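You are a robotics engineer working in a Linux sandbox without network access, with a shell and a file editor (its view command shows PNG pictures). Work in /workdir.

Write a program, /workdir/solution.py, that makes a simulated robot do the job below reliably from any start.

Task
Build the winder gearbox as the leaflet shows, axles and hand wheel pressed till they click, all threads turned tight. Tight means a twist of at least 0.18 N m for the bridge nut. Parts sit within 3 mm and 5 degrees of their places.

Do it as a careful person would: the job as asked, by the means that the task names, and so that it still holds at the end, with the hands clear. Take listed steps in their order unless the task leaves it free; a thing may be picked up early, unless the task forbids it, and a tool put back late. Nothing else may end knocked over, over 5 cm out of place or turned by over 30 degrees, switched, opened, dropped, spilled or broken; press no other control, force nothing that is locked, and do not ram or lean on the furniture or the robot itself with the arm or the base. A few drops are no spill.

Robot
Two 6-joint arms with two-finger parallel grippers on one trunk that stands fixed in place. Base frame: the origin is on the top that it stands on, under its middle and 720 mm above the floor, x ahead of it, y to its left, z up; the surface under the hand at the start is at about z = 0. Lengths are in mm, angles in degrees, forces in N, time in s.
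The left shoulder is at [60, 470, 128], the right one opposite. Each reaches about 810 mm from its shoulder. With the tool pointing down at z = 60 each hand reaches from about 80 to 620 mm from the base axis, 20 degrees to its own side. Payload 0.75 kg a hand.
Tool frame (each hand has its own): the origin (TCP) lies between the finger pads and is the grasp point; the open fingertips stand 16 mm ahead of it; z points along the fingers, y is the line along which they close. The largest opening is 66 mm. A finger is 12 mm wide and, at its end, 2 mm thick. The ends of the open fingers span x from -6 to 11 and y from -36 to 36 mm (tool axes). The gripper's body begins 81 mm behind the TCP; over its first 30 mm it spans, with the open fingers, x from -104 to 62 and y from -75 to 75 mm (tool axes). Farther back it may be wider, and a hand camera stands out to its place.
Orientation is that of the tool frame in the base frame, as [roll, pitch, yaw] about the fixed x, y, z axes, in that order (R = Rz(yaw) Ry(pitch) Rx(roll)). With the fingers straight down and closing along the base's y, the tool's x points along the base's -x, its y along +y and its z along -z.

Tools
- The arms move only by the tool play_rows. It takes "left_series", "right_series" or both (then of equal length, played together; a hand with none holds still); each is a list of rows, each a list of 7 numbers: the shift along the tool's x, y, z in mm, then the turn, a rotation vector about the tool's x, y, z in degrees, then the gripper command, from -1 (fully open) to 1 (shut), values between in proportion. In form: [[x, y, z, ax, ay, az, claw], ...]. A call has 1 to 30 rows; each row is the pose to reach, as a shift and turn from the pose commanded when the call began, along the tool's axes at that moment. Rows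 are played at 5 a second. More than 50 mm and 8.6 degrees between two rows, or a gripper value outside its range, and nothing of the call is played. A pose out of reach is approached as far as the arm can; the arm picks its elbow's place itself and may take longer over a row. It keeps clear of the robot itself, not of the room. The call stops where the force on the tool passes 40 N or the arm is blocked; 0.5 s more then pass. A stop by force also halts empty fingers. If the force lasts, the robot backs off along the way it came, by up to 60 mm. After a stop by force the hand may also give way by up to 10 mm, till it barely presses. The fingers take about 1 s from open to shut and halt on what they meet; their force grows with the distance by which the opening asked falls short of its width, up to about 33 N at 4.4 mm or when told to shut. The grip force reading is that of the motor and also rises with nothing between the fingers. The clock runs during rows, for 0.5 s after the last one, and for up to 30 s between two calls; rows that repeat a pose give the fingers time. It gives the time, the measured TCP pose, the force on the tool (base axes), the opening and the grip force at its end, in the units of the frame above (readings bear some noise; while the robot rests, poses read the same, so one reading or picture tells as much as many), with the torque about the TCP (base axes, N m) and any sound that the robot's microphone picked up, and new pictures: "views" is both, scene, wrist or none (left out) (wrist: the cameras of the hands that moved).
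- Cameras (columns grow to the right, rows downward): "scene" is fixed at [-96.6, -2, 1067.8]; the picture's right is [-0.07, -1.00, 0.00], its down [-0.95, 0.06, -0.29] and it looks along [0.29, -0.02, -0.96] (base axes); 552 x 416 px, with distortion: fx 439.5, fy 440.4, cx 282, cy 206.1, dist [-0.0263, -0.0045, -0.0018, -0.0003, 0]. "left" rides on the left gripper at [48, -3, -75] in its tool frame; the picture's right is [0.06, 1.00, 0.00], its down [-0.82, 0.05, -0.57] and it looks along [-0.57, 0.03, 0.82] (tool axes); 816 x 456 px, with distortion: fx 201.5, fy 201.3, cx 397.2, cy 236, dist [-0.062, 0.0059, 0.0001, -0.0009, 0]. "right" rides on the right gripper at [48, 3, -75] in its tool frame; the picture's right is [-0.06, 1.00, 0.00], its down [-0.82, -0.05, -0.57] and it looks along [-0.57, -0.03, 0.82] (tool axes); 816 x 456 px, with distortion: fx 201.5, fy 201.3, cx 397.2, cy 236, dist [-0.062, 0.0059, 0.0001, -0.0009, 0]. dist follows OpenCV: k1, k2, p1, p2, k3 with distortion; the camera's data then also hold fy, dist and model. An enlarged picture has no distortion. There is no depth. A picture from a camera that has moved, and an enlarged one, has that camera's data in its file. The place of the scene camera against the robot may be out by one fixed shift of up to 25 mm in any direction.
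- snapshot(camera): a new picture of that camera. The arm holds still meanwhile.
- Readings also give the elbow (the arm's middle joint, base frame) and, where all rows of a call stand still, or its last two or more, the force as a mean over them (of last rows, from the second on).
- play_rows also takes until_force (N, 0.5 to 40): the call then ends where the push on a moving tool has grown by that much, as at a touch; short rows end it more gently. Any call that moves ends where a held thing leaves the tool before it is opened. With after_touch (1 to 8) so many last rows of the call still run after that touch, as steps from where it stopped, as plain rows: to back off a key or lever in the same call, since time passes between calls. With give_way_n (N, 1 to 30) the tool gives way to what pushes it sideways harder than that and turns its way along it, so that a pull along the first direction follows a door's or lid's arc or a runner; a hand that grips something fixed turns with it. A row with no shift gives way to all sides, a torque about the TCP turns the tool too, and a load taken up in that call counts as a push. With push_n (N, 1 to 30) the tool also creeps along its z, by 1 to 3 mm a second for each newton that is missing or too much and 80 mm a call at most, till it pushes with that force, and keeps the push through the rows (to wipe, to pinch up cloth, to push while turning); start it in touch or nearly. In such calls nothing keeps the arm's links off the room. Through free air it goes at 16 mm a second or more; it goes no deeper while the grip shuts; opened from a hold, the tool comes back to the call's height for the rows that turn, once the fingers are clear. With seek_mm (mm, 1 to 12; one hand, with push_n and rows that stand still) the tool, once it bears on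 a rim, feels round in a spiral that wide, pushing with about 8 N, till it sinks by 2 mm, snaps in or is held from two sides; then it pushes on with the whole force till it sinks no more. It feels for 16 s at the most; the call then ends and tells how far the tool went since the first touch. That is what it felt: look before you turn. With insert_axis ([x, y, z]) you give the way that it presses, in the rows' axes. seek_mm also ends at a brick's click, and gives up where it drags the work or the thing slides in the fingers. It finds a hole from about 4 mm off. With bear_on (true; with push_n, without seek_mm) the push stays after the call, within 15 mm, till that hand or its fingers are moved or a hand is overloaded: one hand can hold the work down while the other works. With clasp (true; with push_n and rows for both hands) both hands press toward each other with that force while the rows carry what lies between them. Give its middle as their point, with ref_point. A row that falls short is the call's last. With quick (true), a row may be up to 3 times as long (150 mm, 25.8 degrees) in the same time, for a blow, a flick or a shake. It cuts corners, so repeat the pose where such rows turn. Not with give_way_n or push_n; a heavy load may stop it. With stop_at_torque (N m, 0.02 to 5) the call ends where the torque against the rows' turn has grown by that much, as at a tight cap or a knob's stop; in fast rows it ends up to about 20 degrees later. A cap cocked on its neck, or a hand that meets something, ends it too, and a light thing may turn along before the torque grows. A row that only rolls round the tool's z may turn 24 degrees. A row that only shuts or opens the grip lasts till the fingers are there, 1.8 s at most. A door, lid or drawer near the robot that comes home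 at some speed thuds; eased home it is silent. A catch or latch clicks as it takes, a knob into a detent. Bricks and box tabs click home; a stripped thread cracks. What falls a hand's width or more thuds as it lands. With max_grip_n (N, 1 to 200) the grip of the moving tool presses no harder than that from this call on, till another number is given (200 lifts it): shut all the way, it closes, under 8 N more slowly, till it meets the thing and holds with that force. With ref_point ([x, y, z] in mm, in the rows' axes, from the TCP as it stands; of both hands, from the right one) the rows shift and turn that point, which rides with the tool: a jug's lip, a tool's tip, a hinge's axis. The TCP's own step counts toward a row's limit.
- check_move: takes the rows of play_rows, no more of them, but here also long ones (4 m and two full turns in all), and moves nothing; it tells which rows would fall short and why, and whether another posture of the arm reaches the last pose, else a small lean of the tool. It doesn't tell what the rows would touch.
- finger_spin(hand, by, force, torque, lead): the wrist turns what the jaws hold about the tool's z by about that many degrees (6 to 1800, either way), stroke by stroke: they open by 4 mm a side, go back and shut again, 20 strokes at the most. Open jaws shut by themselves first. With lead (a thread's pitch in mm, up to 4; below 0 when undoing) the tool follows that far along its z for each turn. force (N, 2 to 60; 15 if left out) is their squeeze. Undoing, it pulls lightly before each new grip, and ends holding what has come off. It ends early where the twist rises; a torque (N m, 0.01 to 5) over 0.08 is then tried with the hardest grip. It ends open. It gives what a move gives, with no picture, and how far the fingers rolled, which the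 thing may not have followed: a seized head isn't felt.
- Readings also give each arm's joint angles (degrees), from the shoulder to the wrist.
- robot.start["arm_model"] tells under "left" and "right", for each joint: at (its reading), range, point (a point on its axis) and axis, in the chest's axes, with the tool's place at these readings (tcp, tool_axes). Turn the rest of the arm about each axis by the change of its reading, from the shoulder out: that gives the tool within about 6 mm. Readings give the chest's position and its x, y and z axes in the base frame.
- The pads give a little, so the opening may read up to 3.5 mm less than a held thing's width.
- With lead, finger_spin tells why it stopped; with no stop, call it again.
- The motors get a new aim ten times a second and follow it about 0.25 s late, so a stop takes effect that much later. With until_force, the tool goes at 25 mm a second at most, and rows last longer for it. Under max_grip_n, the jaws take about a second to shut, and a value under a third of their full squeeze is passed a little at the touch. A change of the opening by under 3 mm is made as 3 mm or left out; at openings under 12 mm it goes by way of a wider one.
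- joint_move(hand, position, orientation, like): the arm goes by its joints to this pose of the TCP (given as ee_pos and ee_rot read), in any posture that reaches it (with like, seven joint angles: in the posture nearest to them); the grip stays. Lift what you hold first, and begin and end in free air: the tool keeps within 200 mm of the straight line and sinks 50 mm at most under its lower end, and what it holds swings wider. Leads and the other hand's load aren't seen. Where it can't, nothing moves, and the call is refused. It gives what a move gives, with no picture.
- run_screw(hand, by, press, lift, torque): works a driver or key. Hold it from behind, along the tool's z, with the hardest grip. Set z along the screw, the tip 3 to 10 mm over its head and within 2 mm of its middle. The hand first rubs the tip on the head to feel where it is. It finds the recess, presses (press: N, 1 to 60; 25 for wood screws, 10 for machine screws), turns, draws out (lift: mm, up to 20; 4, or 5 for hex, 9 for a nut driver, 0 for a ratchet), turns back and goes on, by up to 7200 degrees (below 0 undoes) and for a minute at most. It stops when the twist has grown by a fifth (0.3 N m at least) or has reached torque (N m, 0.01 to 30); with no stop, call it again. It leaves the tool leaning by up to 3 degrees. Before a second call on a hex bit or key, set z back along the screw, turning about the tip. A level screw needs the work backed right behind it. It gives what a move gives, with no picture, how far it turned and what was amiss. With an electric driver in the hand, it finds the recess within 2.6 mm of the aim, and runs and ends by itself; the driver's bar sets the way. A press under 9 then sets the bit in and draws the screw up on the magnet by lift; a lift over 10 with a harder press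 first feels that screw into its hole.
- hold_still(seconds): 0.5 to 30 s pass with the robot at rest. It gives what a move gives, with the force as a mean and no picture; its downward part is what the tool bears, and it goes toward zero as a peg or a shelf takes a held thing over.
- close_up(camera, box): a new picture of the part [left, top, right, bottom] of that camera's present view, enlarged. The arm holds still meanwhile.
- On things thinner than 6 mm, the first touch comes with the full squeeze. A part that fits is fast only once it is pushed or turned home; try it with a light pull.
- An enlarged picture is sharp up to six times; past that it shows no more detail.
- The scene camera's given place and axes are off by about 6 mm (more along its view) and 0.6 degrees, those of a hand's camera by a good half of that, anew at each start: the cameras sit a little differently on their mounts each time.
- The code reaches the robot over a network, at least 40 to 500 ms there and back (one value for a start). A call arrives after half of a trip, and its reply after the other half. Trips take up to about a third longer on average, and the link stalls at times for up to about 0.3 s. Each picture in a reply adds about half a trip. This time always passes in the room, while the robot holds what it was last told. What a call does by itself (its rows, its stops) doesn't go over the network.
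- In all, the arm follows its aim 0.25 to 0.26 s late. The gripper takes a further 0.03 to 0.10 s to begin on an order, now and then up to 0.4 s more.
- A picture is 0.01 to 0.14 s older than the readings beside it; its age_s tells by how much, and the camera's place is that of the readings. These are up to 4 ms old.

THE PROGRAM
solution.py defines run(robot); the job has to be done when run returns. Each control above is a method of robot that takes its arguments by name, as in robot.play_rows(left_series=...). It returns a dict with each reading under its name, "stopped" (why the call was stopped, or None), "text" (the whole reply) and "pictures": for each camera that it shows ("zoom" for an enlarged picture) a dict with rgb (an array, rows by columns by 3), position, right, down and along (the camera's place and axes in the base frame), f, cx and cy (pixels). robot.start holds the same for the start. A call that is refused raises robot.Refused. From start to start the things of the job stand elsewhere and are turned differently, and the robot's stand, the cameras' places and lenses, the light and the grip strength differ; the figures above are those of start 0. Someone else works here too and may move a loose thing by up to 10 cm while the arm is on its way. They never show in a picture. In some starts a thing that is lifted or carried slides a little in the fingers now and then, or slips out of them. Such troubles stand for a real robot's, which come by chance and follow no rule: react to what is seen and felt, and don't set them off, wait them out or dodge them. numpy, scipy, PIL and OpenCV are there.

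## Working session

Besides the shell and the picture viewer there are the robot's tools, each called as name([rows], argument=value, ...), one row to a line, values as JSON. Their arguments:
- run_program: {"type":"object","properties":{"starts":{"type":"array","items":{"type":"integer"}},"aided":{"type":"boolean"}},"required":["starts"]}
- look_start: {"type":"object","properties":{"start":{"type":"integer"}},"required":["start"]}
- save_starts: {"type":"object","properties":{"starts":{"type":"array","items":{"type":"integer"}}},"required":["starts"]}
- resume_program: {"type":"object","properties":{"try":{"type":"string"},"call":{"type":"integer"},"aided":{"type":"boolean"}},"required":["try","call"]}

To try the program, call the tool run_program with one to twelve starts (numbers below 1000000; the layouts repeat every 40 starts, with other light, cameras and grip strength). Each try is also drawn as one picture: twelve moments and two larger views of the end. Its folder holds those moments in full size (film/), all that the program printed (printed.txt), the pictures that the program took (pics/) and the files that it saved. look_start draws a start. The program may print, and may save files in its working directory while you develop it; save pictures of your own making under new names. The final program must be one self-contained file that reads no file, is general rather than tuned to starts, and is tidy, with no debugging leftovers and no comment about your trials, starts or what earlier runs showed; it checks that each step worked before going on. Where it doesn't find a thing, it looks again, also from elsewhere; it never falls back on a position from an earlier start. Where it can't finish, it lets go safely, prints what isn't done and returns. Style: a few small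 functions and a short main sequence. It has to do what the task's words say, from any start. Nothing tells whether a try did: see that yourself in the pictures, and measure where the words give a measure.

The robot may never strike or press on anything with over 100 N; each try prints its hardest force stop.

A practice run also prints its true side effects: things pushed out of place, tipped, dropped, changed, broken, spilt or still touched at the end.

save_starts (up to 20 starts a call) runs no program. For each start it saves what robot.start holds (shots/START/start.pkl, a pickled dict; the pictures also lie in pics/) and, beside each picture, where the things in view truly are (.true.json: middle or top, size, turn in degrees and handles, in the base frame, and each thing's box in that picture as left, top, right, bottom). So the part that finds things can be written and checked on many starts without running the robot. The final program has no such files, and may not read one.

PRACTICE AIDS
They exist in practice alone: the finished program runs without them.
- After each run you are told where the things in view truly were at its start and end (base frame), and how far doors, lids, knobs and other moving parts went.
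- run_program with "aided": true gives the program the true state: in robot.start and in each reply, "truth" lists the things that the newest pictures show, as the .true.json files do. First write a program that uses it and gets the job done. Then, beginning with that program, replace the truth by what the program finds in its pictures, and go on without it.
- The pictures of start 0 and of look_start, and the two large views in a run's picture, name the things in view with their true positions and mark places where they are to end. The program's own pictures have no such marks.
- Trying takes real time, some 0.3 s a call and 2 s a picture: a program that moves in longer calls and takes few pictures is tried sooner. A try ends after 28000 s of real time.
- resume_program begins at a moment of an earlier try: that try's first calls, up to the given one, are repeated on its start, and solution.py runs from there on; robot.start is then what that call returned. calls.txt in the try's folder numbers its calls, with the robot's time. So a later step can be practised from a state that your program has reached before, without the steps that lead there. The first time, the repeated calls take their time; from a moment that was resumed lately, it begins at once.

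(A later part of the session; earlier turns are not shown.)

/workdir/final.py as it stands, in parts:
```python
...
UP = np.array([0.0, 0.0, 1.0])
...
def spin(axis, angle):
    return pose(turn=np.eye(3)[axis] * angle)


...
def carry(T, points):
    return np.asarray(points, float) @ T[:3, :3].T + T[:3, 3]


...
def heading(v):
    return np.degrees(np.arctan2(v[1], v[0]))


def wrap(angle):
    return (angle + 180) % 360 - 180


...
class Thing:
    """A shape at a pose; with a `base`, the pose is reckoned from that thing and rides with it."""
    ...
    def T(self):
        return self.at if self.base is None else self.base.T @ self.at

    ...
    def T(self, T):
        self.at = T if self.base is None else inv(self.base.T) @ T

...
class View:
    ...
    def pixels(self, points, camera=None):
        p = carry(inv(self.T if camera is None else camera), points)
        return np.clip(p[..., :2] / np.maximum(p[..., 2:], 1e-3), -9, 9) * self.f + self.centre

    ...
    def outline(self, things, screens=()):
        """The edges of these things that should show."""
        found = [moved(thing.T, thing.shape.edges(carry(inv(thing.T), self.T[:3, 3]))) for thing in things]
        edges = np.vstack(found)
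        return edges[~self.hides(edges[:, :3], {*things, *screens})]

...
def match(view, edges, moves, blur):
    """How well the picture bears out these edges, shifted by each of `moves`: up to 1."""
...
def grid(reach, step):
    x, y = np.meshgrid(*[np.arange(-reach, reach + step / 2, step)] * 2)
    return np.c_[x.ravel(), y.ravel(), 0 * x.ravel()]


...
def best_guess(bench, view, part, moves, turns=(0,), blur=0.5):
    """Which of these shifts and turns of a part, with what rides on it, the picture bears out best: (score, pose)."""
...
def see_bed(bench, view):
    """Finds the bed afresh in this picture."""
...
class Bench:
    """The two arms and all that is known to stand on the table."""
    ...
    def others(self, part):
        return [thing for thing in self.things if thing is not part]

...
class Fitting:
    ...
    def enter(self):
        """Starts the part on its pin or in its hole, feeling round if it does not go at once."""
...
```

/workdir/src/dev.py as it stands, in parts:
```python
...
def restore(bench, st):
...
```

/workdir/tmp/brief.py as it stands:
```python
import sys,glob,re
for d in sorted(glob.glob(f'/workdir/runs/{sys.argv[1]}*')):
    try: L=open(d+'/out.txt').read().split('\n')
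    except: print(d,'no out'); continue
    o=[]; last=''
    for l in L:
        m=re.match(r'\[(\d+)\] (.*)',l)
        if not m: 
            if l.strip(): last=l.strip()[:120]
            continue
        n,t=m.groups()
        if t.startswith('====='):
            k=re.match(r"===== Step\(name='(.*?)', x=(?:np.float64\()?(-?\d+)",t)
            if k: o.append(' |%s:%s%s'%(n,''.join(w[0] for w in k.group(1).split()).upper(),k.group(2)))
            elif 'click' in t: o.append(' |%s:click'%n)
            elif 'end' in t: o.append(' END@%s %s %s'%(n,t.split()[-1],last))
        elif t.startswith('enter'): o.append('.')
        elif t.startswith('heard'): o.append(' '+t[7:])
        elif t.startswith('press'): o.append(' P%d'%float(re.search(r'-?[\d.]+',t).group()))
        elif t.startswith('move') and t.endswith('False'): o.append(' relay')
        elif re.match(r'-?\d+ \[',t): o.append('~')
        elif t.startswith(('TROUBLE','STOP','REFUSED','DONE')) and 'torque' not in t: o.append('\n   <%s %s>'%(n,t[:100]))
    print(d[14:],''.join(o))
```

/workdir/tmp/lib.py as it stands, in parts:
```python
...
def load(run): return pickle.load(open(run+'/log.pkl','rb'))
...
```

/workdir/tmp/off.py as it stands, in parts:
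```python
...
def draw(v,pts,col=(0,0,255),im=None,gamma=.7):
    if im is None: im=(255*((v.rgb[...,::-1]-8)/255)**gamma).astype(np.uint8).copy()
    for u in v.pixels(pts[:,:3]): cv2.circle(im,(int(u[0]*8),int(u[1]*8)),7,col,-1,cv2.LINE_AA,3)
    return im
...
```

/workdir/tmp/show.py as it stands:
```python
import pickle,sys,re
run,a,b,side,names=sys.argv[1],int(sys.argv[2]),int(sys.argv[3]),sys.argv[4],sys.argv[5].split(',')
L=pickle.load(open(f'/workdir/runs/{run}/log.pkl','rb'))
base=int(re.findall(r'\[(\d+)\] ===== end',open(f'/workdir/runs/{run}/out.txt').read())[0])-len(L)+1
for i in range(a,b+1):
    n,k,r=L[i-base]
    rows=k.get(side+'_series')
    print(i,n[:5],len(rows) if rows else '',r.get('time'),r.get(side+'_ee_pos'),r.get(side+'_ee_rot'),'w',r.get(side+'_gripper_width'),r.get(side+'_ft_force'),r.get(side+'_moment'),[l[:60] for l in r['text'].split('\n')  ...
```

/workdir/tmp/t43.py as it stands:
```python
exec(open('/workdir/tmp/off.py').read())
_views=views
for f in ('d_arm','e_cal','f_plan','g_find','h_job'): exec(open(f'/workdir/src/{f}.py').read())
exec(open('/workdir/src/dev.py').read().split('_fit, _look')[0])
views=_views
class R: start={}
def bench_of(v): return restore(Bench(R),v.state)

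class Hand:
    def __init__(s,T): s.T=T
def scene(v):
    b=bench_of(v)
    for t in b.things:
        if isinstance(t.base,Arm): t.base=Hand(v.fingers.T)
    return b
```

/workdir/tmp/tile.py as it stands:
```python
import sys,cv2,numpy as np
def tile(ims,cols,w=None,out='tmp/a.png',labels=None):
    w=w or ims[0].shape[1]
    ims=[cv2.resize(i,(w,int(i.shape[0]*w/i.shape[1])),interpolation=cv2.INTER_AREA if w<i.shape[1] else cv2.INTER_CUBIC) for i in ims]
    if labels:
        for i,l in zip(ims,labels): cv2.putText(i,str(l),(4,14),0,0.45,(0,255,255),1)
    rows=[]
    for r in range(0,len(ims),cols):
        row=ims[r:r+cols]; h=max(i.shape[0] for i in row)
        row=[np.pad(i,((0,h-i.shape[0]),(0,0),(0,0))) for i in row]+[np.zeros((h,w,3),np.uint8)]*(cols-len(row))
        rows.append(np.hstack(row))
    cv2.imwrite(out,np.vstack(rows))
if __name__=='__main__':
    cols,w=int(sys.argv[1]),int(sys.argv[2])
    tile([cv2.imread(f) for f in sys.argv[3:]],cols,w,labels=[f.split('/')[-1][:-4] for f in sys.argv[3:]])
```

```bash
cd /workdir && cat > tmp/t134.py <<'EOF'
exec(open('/workdir/tmp/t43.py').read())
import re,os
for r in sorted(glob.glob('runs/08[368]*')):
    if not os.path.exists(r+'/views.pkl'): continue
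    V=pickle.load(open(r+'/views.pkl','rb')); out=open(r+'/out.txt').read()
    L=pickle.load(open(r+'/log.pkl','rb')); base=int(re.findall(r'\[(\d+)\] ===== end',out)[0])-len(L)+1
    m=re.search(r"===== Step\(name='double gear', x=-36.35.*?\[(\d+)\] enter.*?\[(\d+)\] down \[([^\]]*)\]",out,re.S)
    if not m: continue
    ne,nd=int(m[1]),int(m[2])
    nxt=[d for d in V if d['n']>nd][0]
    try: st=restore(Bench(R),nxt['state'])
    except Exception as e: continue
    ig=[t for t in st.things if t.name=='input gear'][0]
    def tr(n,name,near):
        c=[t for t in L[n-base][2].get('truth') or [] if t['name']==name]
        return min(c,key=lambda t:norm(np.array(t['centre'][:2])-near[:2])) if c else None
    s=''
    for n in (ne-8,ne,nd,nd+3):
        b,i,d=tr(n,'gearbox bed',ig.place),tr(n,'input gear',ig.place),tr(n,'double gear',ig.place)
        if b and i and d: s+=' | ig %5.0f dg %5.0f mesh %5.1f t%d'%(wrap(i['yaw']-b['yaw']),wrap(d['yaw']-b['yaw']),wrap(24*(d['yaw']-b['yaw'])+12*(i['yaw']-b['yaw'])+180)/24,d['tilt'])
    i,b=tr(ne,'input gear',ig.place),tr(ne,'gearbox bed',ig.place)
    print(r[5:],'dz',m[3].split()[2],'ig err %.1f'%(wrap(12*(heading(ig.at[:3,0])-(i['yaw']-b['yaw'])))/12) if i and b else '',s)
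EOF
python3 tmp/t134.py
```

```text
083_start12 dz 0.2 ig err -14.5  | ig   130 dg    24 mesh   6.5 t0 | ig   130 dg    25 mesh  -7.5 t1 | ig   131 dg    24 mesh   7.0 t1 | ig   131 dg    24 mesh   7.0 t0
083_start13 dz -0.9 ig err 14.6  | ig   152 dg    88 mesh   6.5 t0 | ig   152 dg    89 mesh  -7.5 t0 | ig   152 dg    89 mesh  -7.5 t0 | ig   152 dg    89 mesh  -7.5 t0
083_start14 dz -0.31 ig err 14.4  | ig    49 dg    51 mesh  -7.0 t0 | ig    49 dg    51 mesh  -7.0 t1 | ig    49 dg    51 mesh  -7.0 t0 | ig    49 dg    51 mesh  -7.0 t0
083_start17 dz -0.38 ig err 14.7  | ig    -9 dg   -26 mesh   7.0 t1 | ig    -9 dg   -25 mesh  -7.0 t1 | ig    -9 dg   -25 mesh  -7.0 t0 | ig    -9 dg   -25 mesh  -7.0 t0
083_start19 dz -0.28 ig err 14.8  | ig  -153 dg    58 mesh   4.0 t0 | ig  -153 dg    47 mesh  -7.0 t1 | ig  -153 dg    47 mesh  -7.0 t0 | ig  -153 dg    47 mesh  -7.0 t0
083_start20 dz -0.49 ig err 14.3  | ig   159 dg   131 mesh  -7.0 t0 | ig   159 dg  -169 mesh  -7.0 t1 | ig   159 dg  -169 mesh  -7.0 t0 | ig   159 dg  -169 mesh  -7.0 t0
086_start18 dz 0.24 ig err 14.7  | ig    40 dg  -168 mesh  -5.5 t0 | ig    40 dg  -139 mesh  -6.5 t1 | ig    40 dg  -140 mesh  -7.5 t0 | ig    40 dg  -140 mesh  -7.5 t0
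086_start21 dz -0.07 ig err -14.8  | ig   -85 dg    60 mesh  -5.0 t0 | ig   -85 dg    42 mesh   7.0 t2 | ig   -84 dg    42 mesh  -7.5 t1 | ig   -84 dg    42 mesh  -7.5 t0
086_start22 dz -1.84 ig err -14.8  | ig  -121 dg    49 mesh  -4.0 t0 | ig  -121 dg    61 mesh  -7.0 t1 | ig  -121 dg    60 mesh   7.0 t0 | ig  -121 dg    59 mesh   6.0 t0
086_start23 dz -0.38 ig err 15.0  | ig   -83 dg    12 mesh  -7.0 t0 | ig   -83 dg    11 mesh   7.0 t2 | ig   -83 dg    11 mesh   7.0 t0 | ig   -83 dg    11 mesh   7.0 t0
086_start24 dz 6.26 ig err -0.2  | ig   148 dg   113 mesh  -0.5 t0 | ig   148 dg   159 mesh   0.5 t2 | ig   148 dg   158 mesh  -0.5 t2 | ig   150 dg   164 mesh   6.5 t0
086_start25 dz -0.39 ig err -14.8  | ig  -144 dg   -60 mesh  -4.5 t1 | ig  -144 dg   -63 mesh  -7.5 t1 | ig  -144 dg   -63 mesh  -7.5 t0 | ig  -143 dg   -63 mesh  -7.0 t0
086_start26 dz -0.24 ig err -14.8  | ig   -33 dg   -89 mesh   7.0 t1 | ig   -33 dg   -89 mesh   7.0 t1 | ig   -33 dg   -89 mesh   7.0 t0 | ig   -33 dg   -89 mesh   7.0 t0
086_start29 dz -0.81 ig err 14.8  | ig    20 dg   -63 mesh  -0.5 t0 | ig    20 dg   -40 mesh  -7.5 t1 | ig    20 dg   -40 mesh  -7.5 t0 | ig    20 dg   -40 mesh  -7.5 t0
088_start12 dz 8.41 ig err -14.6  | ig   124 dg  -104 mesh  -4.5 t0 | ig   124 dg    13 mesh  -7.5 t1 | ig   124 dg    13 mesh  -7.5 t1 | ig   121 dg    18 mesh  -4.0 t0
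088_start22 dz 4.63 ig err -0.6  | ig  -121 dg   -70 mesh  -3.0 t0 | ig  -121 dg   -67 mesh   0.0 t2 | ig  -121 dg   -69 mesh  -2.0 t6 | ig  -123 dg   -74 mesh   7.0 t6
088_start27 dz -0.03 ig err -14.3  | ig  -153 dg     7 mesh  -2.0 t0 | ig  -153 dg  -104 mesh   7.0 t1 | ig  -153 dg  -104 mesh   7.0 t2 | ig  -153 dg  -104 mesh   7.0 t0
088_start28 dz 6.56 ig err 14.7  | ig  -166 dg   -96 mesh  -6.5 t0 | ig  -166 dg   -96 mesh  -6.5 t1 | ig  -166 dg   -90 mesh  -0.5 t2 | ig  -165 dg   -85 mesh   5.0 t2
088_start30 dz -0.13 ig err 14.5  | ig  -137 dg    54 mesh  -7.0 t0 | ig  -137 dg    54 mesh  -7.0 t1 | ig  -137 dg    54 mesh  -7.0 t1 | ig  -137 dg    54 mesh  -7.0 t0
088_start31 dz 0.35 ig err -11.1  | ig   -62 dg   -22 mesh  -0.5 t0 | ig   -62 dg   -76 mesh   5.5 t2 | ig   -62 dg   -76 mesh   5.5 t0 | ig   -62 dg   -76 mesh   5.5 t0
088_start32 dz -0.06 ig err 14.7  | ig   123 dg  -106 mesh  -7.0 t0 | ig   123 dg   -46 mesh  -7.0 t1 | ig   123 dg   -46 mesh  -7.0 t0 | ig   123 dg   -46 mesh  -7.0 t0
```

```bash
cd /workdir && cat > tmp/t135.py <<'EOF'
exec(open('/workdir/tmp/t43.py').read())
ims=[]
for r in ('088_start22','088_start27','088_start28','088_start30','088_start31','088_start32','088_start12'):
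  for v in views(r):
    if v.who!='see_seated': continue
    b=scene(v)
    if b.last.name!='input gear': continue
    part=[t for t in b.things if t.name=='input gear'][0]
    see_bed(b,v)
    tr={t['name']:t for t in v.truth}
    true=wrap(12*(tr['input gear']['yaw']-tr['gearbox bed']['yaw']+15-heading(part.at[:3,0])))/12 if 'input gear' in tr and 'gearbox bed' in tr else None
    turns=np.arange(-15,15,2.5)
    s=[best_guess(b,v,part,grid(2.5,.5),[t],0.4)[0] for t in turns]
    def teeth(t):
        g=Thing(part.name,part.T@spin(2,t)); e=v.outline([g],b.others(part)); e=e[carry(inv(part.T),e[:,:3])[:,2]<9]; e=e[norm(carry(inv(part.T),e[:,:3])[:,:2],axis=1)>8]
        return match(v,e,grid(1.5,.5),0.4).max()
    print(r,v.n,'true',true); print('  ',np.array(s)); print('  ',np.array([teeth(t) for t in turns]))
    part.T=part.T@spin(2,true or 0)
    im=draw(v,v.outline([part],b.others(part))); u=v.pixels(part.place+UP*20).astype(int); f='tmp/ig_%s.jpg'%r[-2:]; cv2.imwrite(f,im[max(0,u[1]-120):u[1]+120,max(0,u[0]-160):u[0]+160]); ims.append(f)
import os; os.system('python3 tmp/tile.py 4 480 '+' '.join(ims))
EOF
python3 tmp/t135.py; awk -F'[][]' '$2>=441 && $2<=472' runs/088_start28/out.txt | cut -c1-170;  python3 tmp/show.py 088_start28 455 468 right double | cut -c1-130
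```

```text
088_start22 335 true 4.439846070232932
   [0.64 0.63 0.62 0.61 0.61 0.62 0.62 0.63 0.64 0.61 0.6  0.62]
   [0.29 0.3  0.32 0.25 0.23 0.27 0.35 0.43 0.44 0.41 0.32 0.25]
088_start27 335 true 4.6458041415726825
   [0.58 0.58 0.57 0.57 0.57 0.55 0.56 0.59 0.59 0.58 0.56 0.56]
   [0.21 0.27 0.33 0.26 0.24 0.23 0.31 0.36 0.37 0.37 0.34 0.25]
088_start28 441 true 1.5888302102547698
   [0.65 0.64 0.64 0.63 0.63 0.66 0.69 0.69 0.65 0.63 0.65 0.67]
   [0.26 0.24 0.23 0.24 0.34 0.38 0.41 0.43 0.39 0.3  0.26 0.29]
088_start30 352 true -12.860634942015698
   [0.65 0.66 0.61 0.59 0.61 0.6  0.61 0.63 0.63 0.61 0.61 0.61]
   [0.48 0.42 0.42 0.35 0.24 0.21 0.32 0.36 0.28 0.27 0.29 0.43]
088_start31 383 true 1.9702467216281623
   [0.59 0.59 0.58 0.58 0.58 0.57 0.58 0.6  0.61 0.6  0.58 0.58]
   [0.3  0.35 0.35 0.24 0.28 0.39 0.39 0.49 0.4  0.36 0.26 0.23]
088_start32 528 true 9.524538096958793
   [0.63 0.63 0.64 0.64 0.63 0.63 0.63 0.62 0.66 0.68 0.68 0.66]
   [0.33 0.26 0.21 0.27 0.34 0.25 0.29 0.36 0.4  0.44 0.48 0.42]
088_start12 351 true 6.580765065931928
   [0.61 0.62 0.62 0.61 0.62 0.61 0.61 0.61 0.63 0.65 0.63 0.61]
   [0.23 0.24 0.27 0.34 0.26 0.25 0.29 0.36 0.52 0.52 0.47 0.3 ]
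[441]   fit see_bed 541 0.78 [-0.21  0.07  0.09  0.  ]
[441]   bed 0.80
[441] seated 0.69
[441]   fit see_seated 380 0.67 [ 0.03 -0.05  0.01  1.28]
[441] ===== Step(name='double gear', x=-36.35, z=16, entry=70) t 857.50
[441] move double gear [ 302.09 -338.38    0.  ] 0.40 right (0, 210, 270) True
[445] unhindered 6 0
[446]   fit settle 317 0.99 [-0.34  0.34  0.18 -0.17]
[448]   fit settle 306 0.95 [ 0.15  0.42 -0.36  0.  ]
[450] gripped 26.10 [-0.4  -0.16  9.96]
[452] ===== held t 877.00
[455]   fit see_held 258 0.66 [ 0.14 -0.09  0.09 -0.13]
[455] held 0.72 0.69 [-0.   -0.05  0.13] [-0.62 -0.12  1.91]
[455]   fit see_bed 395 0.71 [-0.3   0.2   0.03  0.04]
[455]   bed 0.77
[456]   centre [ 0.   -0.72]
[457]   centre [-0.43  0.84]
[458]   centre [-0.47  0.92]
[459]   centre [ 1.01 -0.16]
[460]   centre [ 0.57 -1.35]
[461]   centre [-0.8   0.92]
[462]   centre [-0.8  -1.17]
[463]   centre [0.73 2.01]
[465] heard: pop
[465] enter [-0.93 -0.62 49.29 -0.17  0.99] F [-0.6, -2.7, 1.7] w 26.10
[466] heard: snap
[466] down [ 0.44 -0.17  6.56 -0.05 -0.33] F [2.7, 5.0, 13.0] w 25.70
[467] heard: pop
[468] again [-0.35 -0.17  0.22  0.11 -0.06] F [0.5, 0.7, 5.3] w 25.70
[472]   fit see_bed 657 0.64 [ 0.24 -0.16 -0.08  0.12]
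[472]   fit see_bed 657 0.64 [ 0.24 -0.16 -0.08  0.12]
[472]   bed 0.63
[472] seated 0.69
[472]   fit see_seated 298 0.92 [0.06 0.26 0.08 0.34]
[472] ===== click t 909.70
[472] press axle -36.35 left 120
455 close  None None None w None None None  [('e gear', [397.0, -225.0, 9.0], 0), ('e gear', [279.0, 12.0, 95.0], 0), ('e gear', [
456 play_ 4 887.9 [283.2, 4.2, 107.2] [178.7, -2.9, -95.9] w 26.1 [-2.1, -4.2, 0.1] [0.11, -0.03, -0.1]  [('e gear', [397.0, -225.
457 play_ 2 889.0 [283.4, 5.6, 107.1] [178.8, -2.5, -95.8] w 26.1 [-5.3, -10.4, -3.4] [0.05, 0.03, -0.14]  [('e gear', [397.0, -22
458 play_ 2 890.0 [283.4, 5.7, 107.2] [178.8, -2.5, -95.7] w 26.1 [-2.4, -2.7, -0.4] [-0.03, 0.05, -0.15]  [('e gear', [397.0, -22
459 play_ 2 891.1 [284.2, 4.3, 107.3] [179.0, -2.9, -95.7] w 26.1 [1.1, 3.3, 0.2] [0.11, 0.04, -0.01]  [('e gear', [397.0, -225.0,
460 play_ 2 892.1 [283.4, 3.5, 107.4] [178.8, -3.1, -95.7] w 26.1 [-3.3, -6.5, -2.7] [0.09, -0.13, -0.02]  [('e gear', [397.0, -22
461 play_ 2 893.2 [283.2, 5.9, 108.9] [178.7, -2.4, -95.7] w 26.1 [2.9, 5.7, 0.9] [-0.11, 0.04, 0.02]  [('e gear', [397.0, -225.0,
462 play_ 2 894.3 [282.4, 4.2, 108.2] [178.5, -2.9, -95.7] w 26.1 [-4.7, -8.5, -2.9] [0.12, -0.07, -0.06]  [('e gear', [397.0, -22
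463 play_ 2 895.4 [284.8, 6.1, 107.3] [179.1, -2.3, -95.7] w 26.1 [1.2, 3.5, 0.0] [0.11, -0.01, 0.01]  [('e gear', [397.0, -225.0,
464 play_ 2 896.4 [283.6, 4.1, 107.3] [178.9, -2.9, -95.7] w 26.1 [-2.4, -5.4, -2.1] [0.08, -0.05, 0.0]  [('e gear', [397.0, -225.
465 play_ 8 898.7 [283.7, 4.3, 96.7] [178.7, -3.7, -95.7] w 26.1 [-0.6, -2.7, 1.7] [0.02, -0.05, 0.0] ['heard: pop'] [('e gear', [
466 play_ 9 901.2 [283.7, 5.4, 53.8] [178.9, -2.4, -96.2] w 25.7 [2.7, 5.0, 13.0] [-0.22, 0.13, 0.17] ['heard: snap'] [('e gear', 
467 play_ 3 902.5 [284.0, 4.9, 56.4] [178.6, -2.6, -90.8] w 25.7 [-0.7, -2.8, -2.5] [-0.04, -0.05, -0.11] ['heard: pop'] [('e gear
468 play_ 4 904.0 [283.4, 4.8, 47.5] [178.5, -2.5, -91.1] w 25.7 [0.5, 0.7, 5.3] [-0.2, -0.05, 0.12]  [('e gear', [397.0, -225.0, 
```

View /workdir/tmp/a.png

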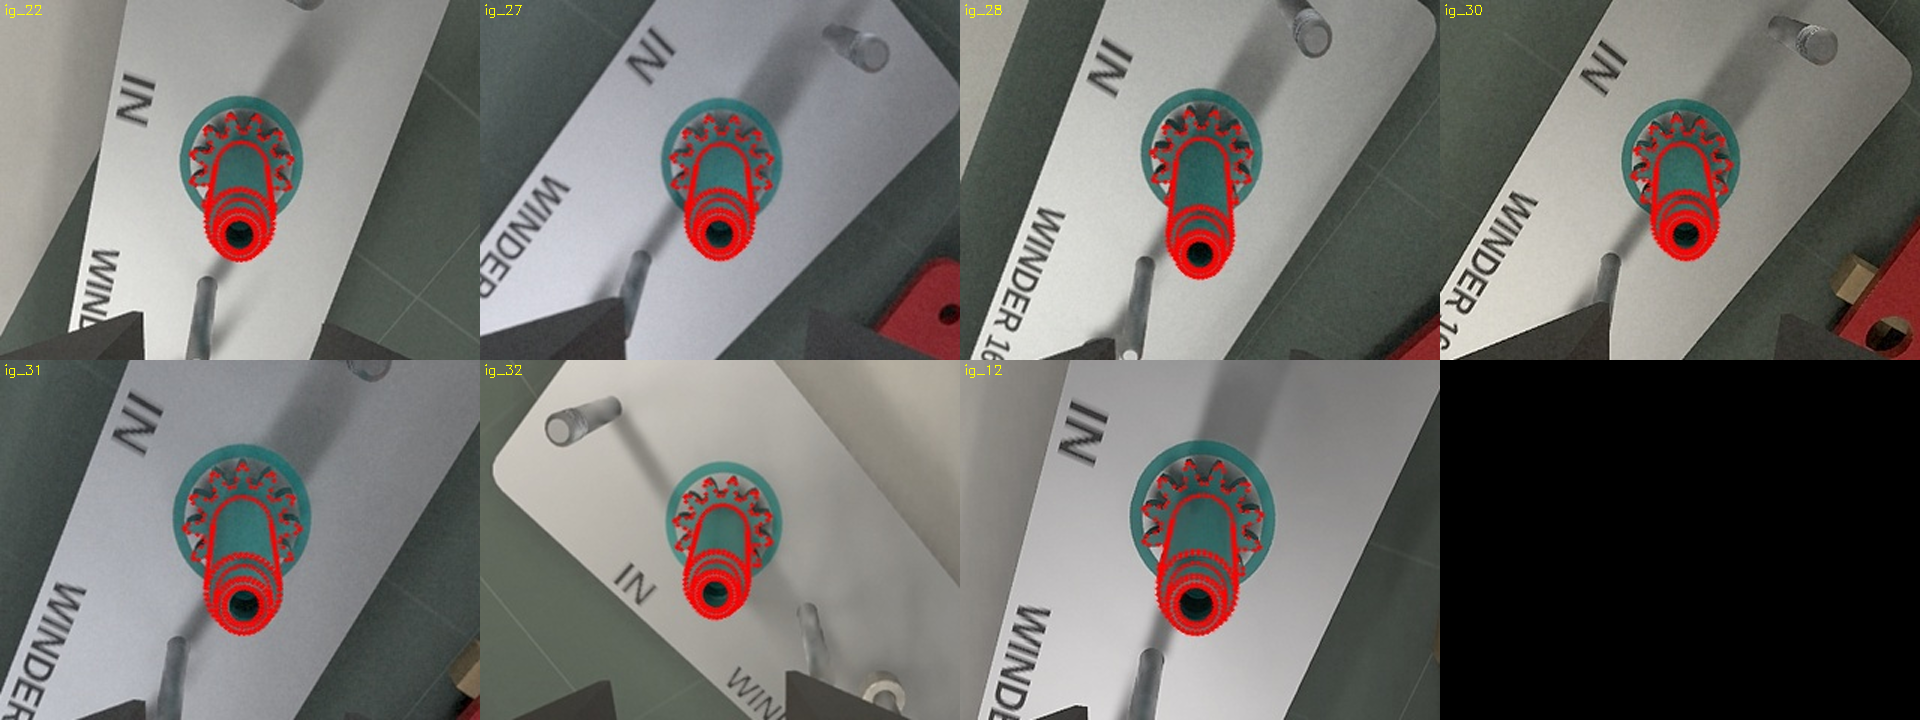

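```bash
cd /workdir && awk -F'[][]' '$2>=660 && $2<=780' runs/088_start12/out.txt | grep -v "  fit\|centre\|  bed" | cut -c1-170; python3 - <<'EOF'
import pickle
L=pickle.load(open('/workdir/runs/088_start12/log.pkl','rb'))
for n in (351,377,447,502,563,652,665,668,672,690,720,735,760,776,853,930,1222):
    tr=L[n][2].get('truth') or []
    print(n,[(t['centre'],t['tilt'],t.get('foot_top_z')) for t in tr if 'axle' in t['name']],[(t['centre'],t['tilt']) for t in tr if 'bridge' in t['name']])
EOF
```

```text
[660] gripped 29.40 [-0.33  0.14  0.72]
[662] ===== held t 1212.40
[665] held 0.90 0.90 [-0.    0.   -0.03] [ 0.09 -0.06  0.04]
[667] enter [-1.51  0.15  6.92 -0.64  1.45] F [-2.5, 7.4, -0.5] w 29.40
[668] heard: pop
[668] down [-1.49 -0.2   0.48  0.25 -0.16] F [5.0, -11.7, -0.3] w 29.40
[672] seated 0.77
[672] ===== click t 1226.10
[672] press axle 0.00 left 105
[674] leaning [ 0.4 -0.4  0. ]
[686]   bear 5.41 [-0.    0.26  0.22  0.01 -0.28 -0.  ] [-1.0, 1.9, 5.6] [-0.05, -0.03, 0.04] [ 0.89  0.05 -0.26]
[687]   bear 6.26 [ 0.   -0.02  0.03 -0.   -0.01  0.  ] [-1.5, 2.6, 6.0] [-0.09, -0.06, 0.0] [ 0.89  0.15 -0.26]
[688]   bear 9.95 [-0.01  0.04 -0.07  0.01  0.12 -0.01] [-0.8, 3.8, 9.2] [0.0, -0.06, -0.03] [ 0.78  0.28 -0.25]
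[689]   bear 13.04 [-0.    0.02 -0.03  0.    0.01 -0.  ] [-1.3, 3.5, 13.6] [0.12, -0.06, 0.0] [ 0.78  0.18 -0.25]
[690]   bear 16.38 [ 0.01  0.07 -0.09  0.    0.02  0.01] [1.4, -4.2, 18.6] [0.21, -0.01, 0.07] [ 0.98 -0.12 -0.35]
[691]   bear 19.18 [-0.   -0.05  0.08 -0.01 -0.13  0.  ] [-0.7, -2.7, 21.6] [0.21, -0.01, 0.05] [ 0.98 -0.25 -0.36]
[692]   bear 23.16 [ 0.03 -0.01  0.03 -0.1   0.09 -0.04] [-2.0, 4.6, 22.7] [0.0, -0.12, 0.03] [ 0.74  0.17 -0.36]
[693]   bear 26.81 [-0.02  0.07 -0.12  0.11  0.14  0.04] [-0.9, 1.6, 27.2] [-0.04, -0.02, -0.06] [ 0.98  0.21 -0.34]
[693] click False 26.81 [-0.9, 1.6, 27.2] [ 0.98  0.21 -0.34]
[693] pushed [-0.06  1.    0.34]
[695] press axle 36.35 right 255
[699] leaning [0. 0. 0.]
[711]   bear 3.79 [-0.01  0.22 -0.1   0.01  0.08 -0.12] [-1.2, -3.9, 4.5] [0.07, 0.07, 0.04] [ 0.7   1.68 -0.09]
[712]   bear 5.00 [ 0.    0.01 -0.01 -0.    0.1   0.1 ] [-3.4, -10.6, 3.9] [0.06, 0.02, -0.02] [ 0.58  1.36 -0.17]
[713]   bear 8.05 [-0.01  0.02 -0.03 -0.   -0.09 -0.01] [-0.8, -1.0, 11.2] [-0.25, 0.13, -0.06] [ 0.8   1.78 -0.19]
[714]   bear 11.05 [-0.    0.05 -0.09  0.    0.14 -0.01] [-1.9, -4.8, 13.0] [-0.23, 0.06, -0.01] [ 0.79  1.66 -0.17]
[715]   bear 13.76 [ 0.01  0.02 -0.01 -0.   -0.01  0.01] [-1.4, -6.4, 14.8] [-0.1, -0.01, -0.04] [ 0.69  1.76 -0.27]
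[716]   bear 16.76 [-0.01  0.01 -0.01  0.    0.   -0.01] [0.5, 2.6, 19.5] [-0.3, 0.26, 0.0] [ 0.79  1.76 -0.27]
[717]   bear 19.88 [ 0.01 -0.01  0.01 -0.   -0.    0.01] [1.1, 2.3, 24.1] [-0.37, 0.21, -0.02] [ 0.69  1.76 -0.27]
[718]   bear 23.11 [0. 0. 0. 0. 0. 0.] [0.1, 4.5, 25.9] [-0.36, 0.14, -0.02] [ 0.69  1.76 -0.27]
[719]   bear 26.28 [0. 0. 0. 0. 0. 0.] [2.5, 6.0, 29.7] [-0.43, 0.32, 0.03] [ 0.69  1.76 -0.27]
[719] click False 26.28 [2.5, 6.0, 29.7] [ 0.69  1.76 -0.27]
[719] pushed [-1.87 -0.21  0.28]
[721] press axle -36.35 left 105
[725] leaning [0.4 0.  0. ]
[733]   bear 3.79 [-0.01  0.24 -0.06  0.02  0.02 -0.02] [-1.4, 1.5, 3.0] [-0.07, 0.04, -0.01] [ 0.49 -0.26 -0.05]
[734]   bear 4.96 [-0.01  0.13 -0.17  0.02  0.25 -0.02] [-2.7, 7.3, 6.3] [-0.06, -0.01, 0.03] [ 0.48 -0.21 -0.12]
[735]   bear 7.37 [-0.    0.01 -0.02 -0.01 -0.09  0.  ] [-0.7, 4.0, 11.3] [0.22, 0.09, -0.02] [ 0.58 -0.64 -0.14]
[736]   bear 11.04 [-0.02  0.05 -0.08  0.01  0.13 -0.02] [-0.8, 3.3, 14.1] [0.08, 0.03, -0.04] [ 0.48 -0.61 -0.12]
[737]   bear 14.25 [ 0.    0.01  0.01 -0.   -0.02  0.  ] [-1.9, 5.6, 16.0] [0.01, -0.04, -0.06] [ 0.48 -0.61 -0.22]
[738]   bear 17.96 [-0.    0.06 -0.09  0.01  0.13 -0.01] [-1.9, 5.2, 18.7] [-0.01, -0.08, 0.03] [ 0.47 -0.58 -0.21]
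[739]   bear 21.10 [0. 0. 0. 0. 0. 0.] [-1.1, 1.3, 25.6] [0.26, 0.0, 0.03] [ 0.47 -0.58 -0.21]
[740]   bear 24.89 [ 0.01 -0.04  0.06 -0.01 -0.12  0.02] [0.3, -0.3, 31.6] [0.34, -0.01, -0.01] [ 0.58 -0.71 -0.22]
[741]   bear 29.09 [ 0.    0.01  0.01 -0.   -0.02  0.  ] [0.9, -1.4, 34.4] [0.35, -0.01, -0.02] [ 0.58 -0.71 -0.32]
[741] click False 29.09 [0.9, -1.4, 34.4] [ 0.58 -0.71 -0.32]
[741] pushed [-0.83  0.38  0.32]
[742] heard: pop
[743] press axle -36.35 left 105
[745] leaning [ 0.4 -0.4  0. ]
[750]   bear 4.36 [-0.02  0.2   0.25  0.01 -0.35 -0.02] [1.4, 0.3, 5.9] [0.1, 0.04, -0.06] [ 0.53 -1.47 -0.44]
[751]   bear 5.93 [0. 0. 0. 0. 0. 0.] [-1.8, 5.5, 7.2] [-0.07, -0.05, -0.02] [ 0.53 -1.47 -0.44]
[752]   bear 9.71 [0. 0. 0. 0. 0. 0.] [-1.1, 1.8, 11.3] [0.0, 0.0, -0.01] [ 0.53 -1.47 -0.44]
[753]   bear 13.50 [ 0.01  0.01  0.   -0.   -0.01  0.01] [0.7, 0.3, 15.6] [0.18, 0.01, -0.02] [ 0.63 -1.47 -0.54]
[754]   bear 17.15 [-0.02  0.05 -0.08  0.01  0.13 -0.02] [-1.0, 4.1, 16.2] [-0.08, -0.12, -0.08] [ 0.53 -1.44 -0.52]
[755]   bear 20.35 [-0.    0.02 -0.02  0.    0.01 -0.  ] [-0.8, 3.6, 20.8] [-0.05, -0.13, -0.03] [ 0.53 -1.54 -0.52]
[756]   bear 23.96 [0. 0. 0. 0. 0. 0.] [-0.2, 1.0, 26.1] [0.08, -0.08, -0.06] [ 0.53 -1.54 -0.52]
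[757]   bear 27.75 [ 0.01  0.01  0.   -0.   -0.01  0.01] [-1.6, 3.3, 30.1] [0.03, -0.11, -0.02] [ 0.63 -1.54 -0.62]
[757] click False 27.75 [-1.6, 3.3, 30.1] [ 0.63 -1.54 -0.62]
[757] pushed [-1.65  0.21  0.63]
[759] press axle 72.70 left 105
[761] leaning [0.4 0.  0. ]
[765]   bear 4.49 [ 0.01  0.16  0.28  0.   -0.24  0.02] [0.2, -1.8, 6.1] [0.12, 0.09, -0.04] [ 0.92 -0.16 -0.03]
[766]   bear 6.16 [-0.01  0.1  -0.18  0.    0.18 -0.02] [-2.0, 10.6, 4.5] [-0.15, -0.01, -0.03] [ 0.81 -0.24 -0.02]
[767]   bear 8.34 [ 0.01  0.17 -0.3   0.    0.33  0.  ] [-2.8, 9.6, 7.3] [-0.07, -0.07, -0.05] [ 0.9  -0.18 -0.  ]
[768]   bear 9.90 [-0.    0.03 -0.03  0.    0.   -0.  ] [0.8, -1.7, 14.6] [0.21, 0.02, -0.02] [ 0.9  -0.28 -0.1 ]
[769]   bear 12.71 [0. 0. 0. 0. 0. 0.] [-2.3, 10.3, 14.3] [-0.09, -0.1, -0.02] [ 0.9  -0.28 -0.1 ]
[770]   bear 15.75 [-0.    0.02 -0.04  0.    0.02 -0.  ] [-0.6, 1.0, 19.4] [0.2, -0.1, 0.01] [ 0.9  -0.38 -0.1 ]
[771]   bear 18.59 [ 0.   -0.08  0.15 -0.   -0.16  0.  ] [1.1, -4.8, 25.2] [0.3, -0.05, 0.01] [ 0.91 -0.41 -0.11]
[772]   bear 22.35 [0. 0. 0. 0. 0. 0.] [1.2, -5.5, 27.4] [0.16, 0.06, -0.06] [ 0.91 -0.41 -0.11]
[773]   bear 25.40 [-0.04  0.   -0.    0.1   0.    0.05] [-0.3, 2.1, 26.3] [-0.03, -0.03, 0.0] [ 0.95 -0.41 -0.1 ]
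[774]   bear 28.43 [ 0.   -0.08  0.16 -0.   -0.18  0.  ] [1.8, -7.4, 34.7] [0.23, 0.03, -0.07] [ 0.95 -0.43 -0.21]
[774] click False 28.43 [1.8, -7.4, 34.7] [ 0.95 -0.43 -0.21]
[774] pushed [-0.66  0.81  0.21]
[776] TROUBLE loose
[776] ===== click t 1374.30
[776] press axle 0.00 left 105
[778] leaning [0.4 0.  0. ]
351 [([207.0, 114.0, 38.0], 0, [6.0, 70.0]), ([205.0, 78.0, 38.0], 0, [6.0, 70.0]), ([203.0, 41.0, 38.0], 0, [6.0, 70.0]), ([201.0, 5.0, 38.0], 0, [6.0, 70.0])] [([319.0, 32.0, 15.0], 0)]
377 [([207.0, 114.0, 38.0], 0, [6.0, 70.0]), ([205.0, 78.0, 38.0], 0, [6.0, 70.0]), ([203.0, 41.0, 38.0], 0, [6.0, 70.0]), ([201.0, 5.0, 38.0], 0, [6.0, 70.0])] [([319.0, 32.0, 15.0], 0)]
447 [([207.0, 114.0, 38.0], 0, [6.0, 70.0]), ([205.0, 78.0, 38.0], 0, [6.0, 70.0]), ([203.0, 41.0, 38.0], 0, [6.0, 70.0]), ([201.0, 5.0, 38.0], 0, [6.0, 70.0])] [([319.0, 32.0, 15.0], 0)]
502 [([207.0, 114.0, 38.0], 0, [6.0, 70.0]), ([205.0, 78.0, 38.0], 0, [6.0, 70.0]), ([203.0, 41.0, 38.0], 0, [6.0, 70.0]), ([201.0, 5.0, 38.0], 0, [6.0, 70.0])] [([319.0, 32.0, 15.0], 0)]
563 [([207.0, 114.0, 38.0], 0, [6.0, 70.0]), ([205.0, 78.0, 38.0], 0, [6.0, 70.0]), ([203.0, 41.0, 38.0], 0, [6.0, 70.0]), ([201.0, 5.0, 38.0], 0, [6.0, 70.0])] [([319.0, 32.0, 15.0], 0)]
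652 [([207.0, 114.0, 38.0], 0, [6.0, 70.0]), ([205.0, 78.0, 38.0], 0, [6.0, 70.0]), ([203.0, 41.0, 38.0], 0, [6.0, 70.0]), ([201.0, 5.0, 38.0], 0, [6.0, 70.0])] [([319.0, 32.0, 15.0], 0)]
665 [([207.0, 114.0, 38.0], 0, [6.0, 70.0]), ([205.0, 78.0, 38.0], 0, [6.0, 70.0]), ([203.0, 41.0, 38.0], 0, [6.0, 70.0]), ([201.0, 5.0, 38.0], 0, [6.0, 70.0])] [([203.0, 41.0, 99.0], 0)]
668 [([207.0, 114.0, 38.0], 0, [6.0, 70.0]), ([205.0, 78.0, 38.0], 0, [6.0, 70.0]), ([203.0, 41.0, 38.0], 0, [6.0, 70.0]), ([201.0, 5.0, 38.0], 0, [6.0, 70.0])] [([202.0, 42.0, 67.0], 0)]
672 [([207.0, 114.0, 38.0], 0, [6.0, 70.0]), ([205.0, 78.0, 38.0], 0, [6.0, 70.0]), ([203.0, 41.0, 38.0], 0, [6.0, 70.0]), ([201.0, 5.0, 38.0], 0, [6.0, 70.0])] [([202.0, 42.0, 67.0], 0)]
690 [([207.0, 114.0, 38.0], 0, [6.0, 70.0]), ([205.0, 78.0, 38.0], 0, [6.0, 70.0]), ([203.0, 41.0, 38.0], 0, [6.0, 70.0]), ([201.0, 5.0, 38.0], 0, [6.0, 70.0])] [([202.0, 42.0, 67.0], 0)]
720 [([207.0, 114.0, 38.0], 0, [6.0, 70.0]), ([205.0, 78.0, 38.0], 0, [6.0, 70.0]), ([203.0, 41.0, 38.0], 0, [6.0, 70.0]), ([201.0, 5.0, 38.0], 0, [6.0, 70.0])] [([202.0, 42.0, 67.0], 0)]
735 [([207.0, 114.0, 38.0], 0, [6.0, 70.0]), ([205.0, 78.0, 38.0], 0, [6.0, 70.0]), ([203.0, 41.0, 38.0], 0, [6.0, 70.0]), ([201.0, 5.0, 38.0], 0, [6.0, 70.0])] [([202.0, 42.0, 67.0], 0)]
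760 [([207.0, 114.0, 38.0], 0, [6.0, 70.0]), ([205.0, 78.0, 38.0], 0, [6.0, 70.0]), ([203.0, 41.0, 38.0], 0, [6.0, 70.0]), ([201.0, 5.0, 38.0], 0, [6.0, 70.0])] [([202.0, 42.0, 67.0], 0)]
776 [([207.0, 114.0, 38.0], 0, [6.0, 70.0]), ([205.0, 78.0, 38.0], 0, [6.0, 70.0]), ([203.0, 41.0, 38.0], 0, [6.0, 70.0]), ([201.0, 5.0, 38.0], 0, [6.0, 70.0])] [([202.0, 41.0, 67.0], 0)]
853 [([207.0, 114.0, 38.0], 0, [6.0, 70.0]), ([205.0, 78.0, 38.0], 0, [6.0, 70.0]), ([203.0, 41.0, 38.0], 0, [6.0, 70.0]), ([201.0, 5.0, 38.0], 0, [6.0, 70.0])] [([203.0, 41.0, 67.0], 0)]
930 [([207.0, 116.0, 38.0], 0, [6.0, 70.0]), ([205.0, 80.0, 38.0], 0, [6.0, 70.0]), ([203.0, 43.0, 38.0], 0, [6.0, 70.0]), ([201.0, 7.0, 38.0], 0, [6.0, 70.0])] [([203.0, 43.0, 67.0], 0)]
1222 [([204.0, 125.0, 38.0], 0, [6.0, 70.0]), ([200.0, 89.0, 38.0], 0, [6.0, 70.0]), ([195.0, 53.0, 38.0], 0, [6.0, 70.0]), ([191.0, 17.0, 38.0], 0, [6.0, 70.0])] [([195.0, 52.0, 67.0], 0)]
```

```bash
cd /workdir && for b in 06 07 08; do python3 tmp/brief.py $b 2>/dev/null | tr '\n' ' ' | sed 's/\(0[0-9][0-9]_start\)/\n\1/g' | grep ":B0" | sed 's/^\(0[0-9_a-z]*\).*|\([0-9]*:B0.*\)/\1 \2/' | cut -c1-330; done
```

```text
083_start13 489:B0. |507:N-115. |574:N115. |659:HW-72 relay |698:click P-72 snap    <716 DONE> END@716 1354.80  
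083_start14 508:B0. |531:N-115 relay.    <634 STOP stopped in row 1 (right hand): the held thing left the tool; the commanded pose is now the meas>    <638 TROUBLE stopped in row 1 (right hand): the held thing left the tool; the commanded pose is now the m> |682:N115. |756:HW-72 |781:click P-72 snap    <797 DONE> END@797 1556.60
083_start17 574:B0. |597:N-115 relay    <603 TROUBLE the nut is not where it was> |628:N-115 relay. |732:N115. |810:HW-72 |847:click P-72 snap    <869 DONE> END@869 1575.40  
083_start19 552:B0. |576:N-115    <582 TROUBLE the nut is not where it was> |607:N-115. |678:N115 relay. |770:HW-72 relay |809:click P-72 snap    <829 DONE> END@829 1894.60  
083_start20 608:B0. |631:N-115. |708:N115 relay. |802:HW-72 |822:click P-72 snap    <841 DONE> END@841 1658.80  
086_start18 578:B0.. |618:N-115    <625 TROUBLE the nut is not where it was> |650:N-115.    <727 STOP stopped in row 1 (left hand): the held thing left the tool; the commanded pose is now the measu>    <731 TROUBLE stopped in row 1 (left hand): the held thing left the tool; the commanded pose is now the me> |776:N115 relay. |868
086_start21 810:B0. |830:N-115 relay. |924:N115 relay. |1022:HW-72 |1055:click P-72 snap    <1073 DONE> END@1073 3082.00  
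086_start22 647:B0 pop..........    <753 TROUBLE the bridge does not go on> |767:click..........    <850 TROUBLE the bridge does not go on> |864:click..........    <948 TROUBLE the bridge does not go on> |962:click..........    <1057 TROUBLE the bridge does not go on> |1071:click..........    <1155 TROUBLE the bridge does not go
086_start23 603:B0. |627:N-115. |699:N115 relay. |799:HW-72 |821:click P-72 snap    <841 DONE> END@841 2242.80  
086_start24 811:B0. |834:N-115. |906:N115 relay. |996:HW-72 |1017:click P-72 snap snap pop    <1077 STOP stopped in row 4 (left hand): the held thing left the tool; the commanded pose is now the measu>    <1081 TROUBLE stopped in row 4 (left hand): the held thing left the tool; the commanded pose is now the me> thud |1110:click 
086_start25 516:B0. |537:N-115. |610:N115 relay. |703:HW-72 relay |767:click P-72 snap    <787 DONE> END@787 2166.40  
086_start26 648:B0. |674:N-115 relay. |763:N115 relay. |856:HW-72 |889:click P-72 snap    <914 DONE> END@914 2429.60  /workdir/runs/
086_start29 611:B0. |632:N-115. |705:N115 relay. |798:HW-72 relay |854:click P-72 snap    <876 DONE> END@876 2338.50  
088_start12 652:B0. pop |672:click P0 P36 P-36 pop P-36 P72    <776 TROUBLE loose> |776:click P0 P36 P-36 P72    <853 TROUBLE loose> |853:N-115. |928:N115.    <1006 STOP stopped in row 3 (left hand): the held thing left the tool; the commanded pose is now the measu>    <1010 TROUBLE the bed is not where it was>    <1040 TROUBLE 
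088_start22 1383:B0..........    <1492 TROUBLE the bridge does not go on>    <1505 TROUBLE undone ['fitting the bridge', 'fitting the nut']> END@1505 2618.60  
088_start27 503:B0. |522:N-115. |592:N115 relay. |681:HW-72 relay |722:click P-72 snap    <741 DONE> END@741 1597.10  
088_start28 624:B0. |653:N-115. |735:N115 relay. |824:HW-72 relay |869:click P-72 snap    <889 DONE> END@889 1764.50  
088_start30 554:B0. |573:N-115. |645:N115 relay. |736:HW-72 relay |781:click P-72 snap    <800 DONE> END@800 1573.20  
088_start31 590:B0. |611:N-115. |696:N115 relay. |786:HW-72 relay |843:click P-72 snap    <859 DONE> END@859 1777.40  
088_start32 722:B0. |747:N-115 relay. |844:N115. |925:HW-72 |959:click P-72 snap    <988 DONE> END@988 2033.80  
```

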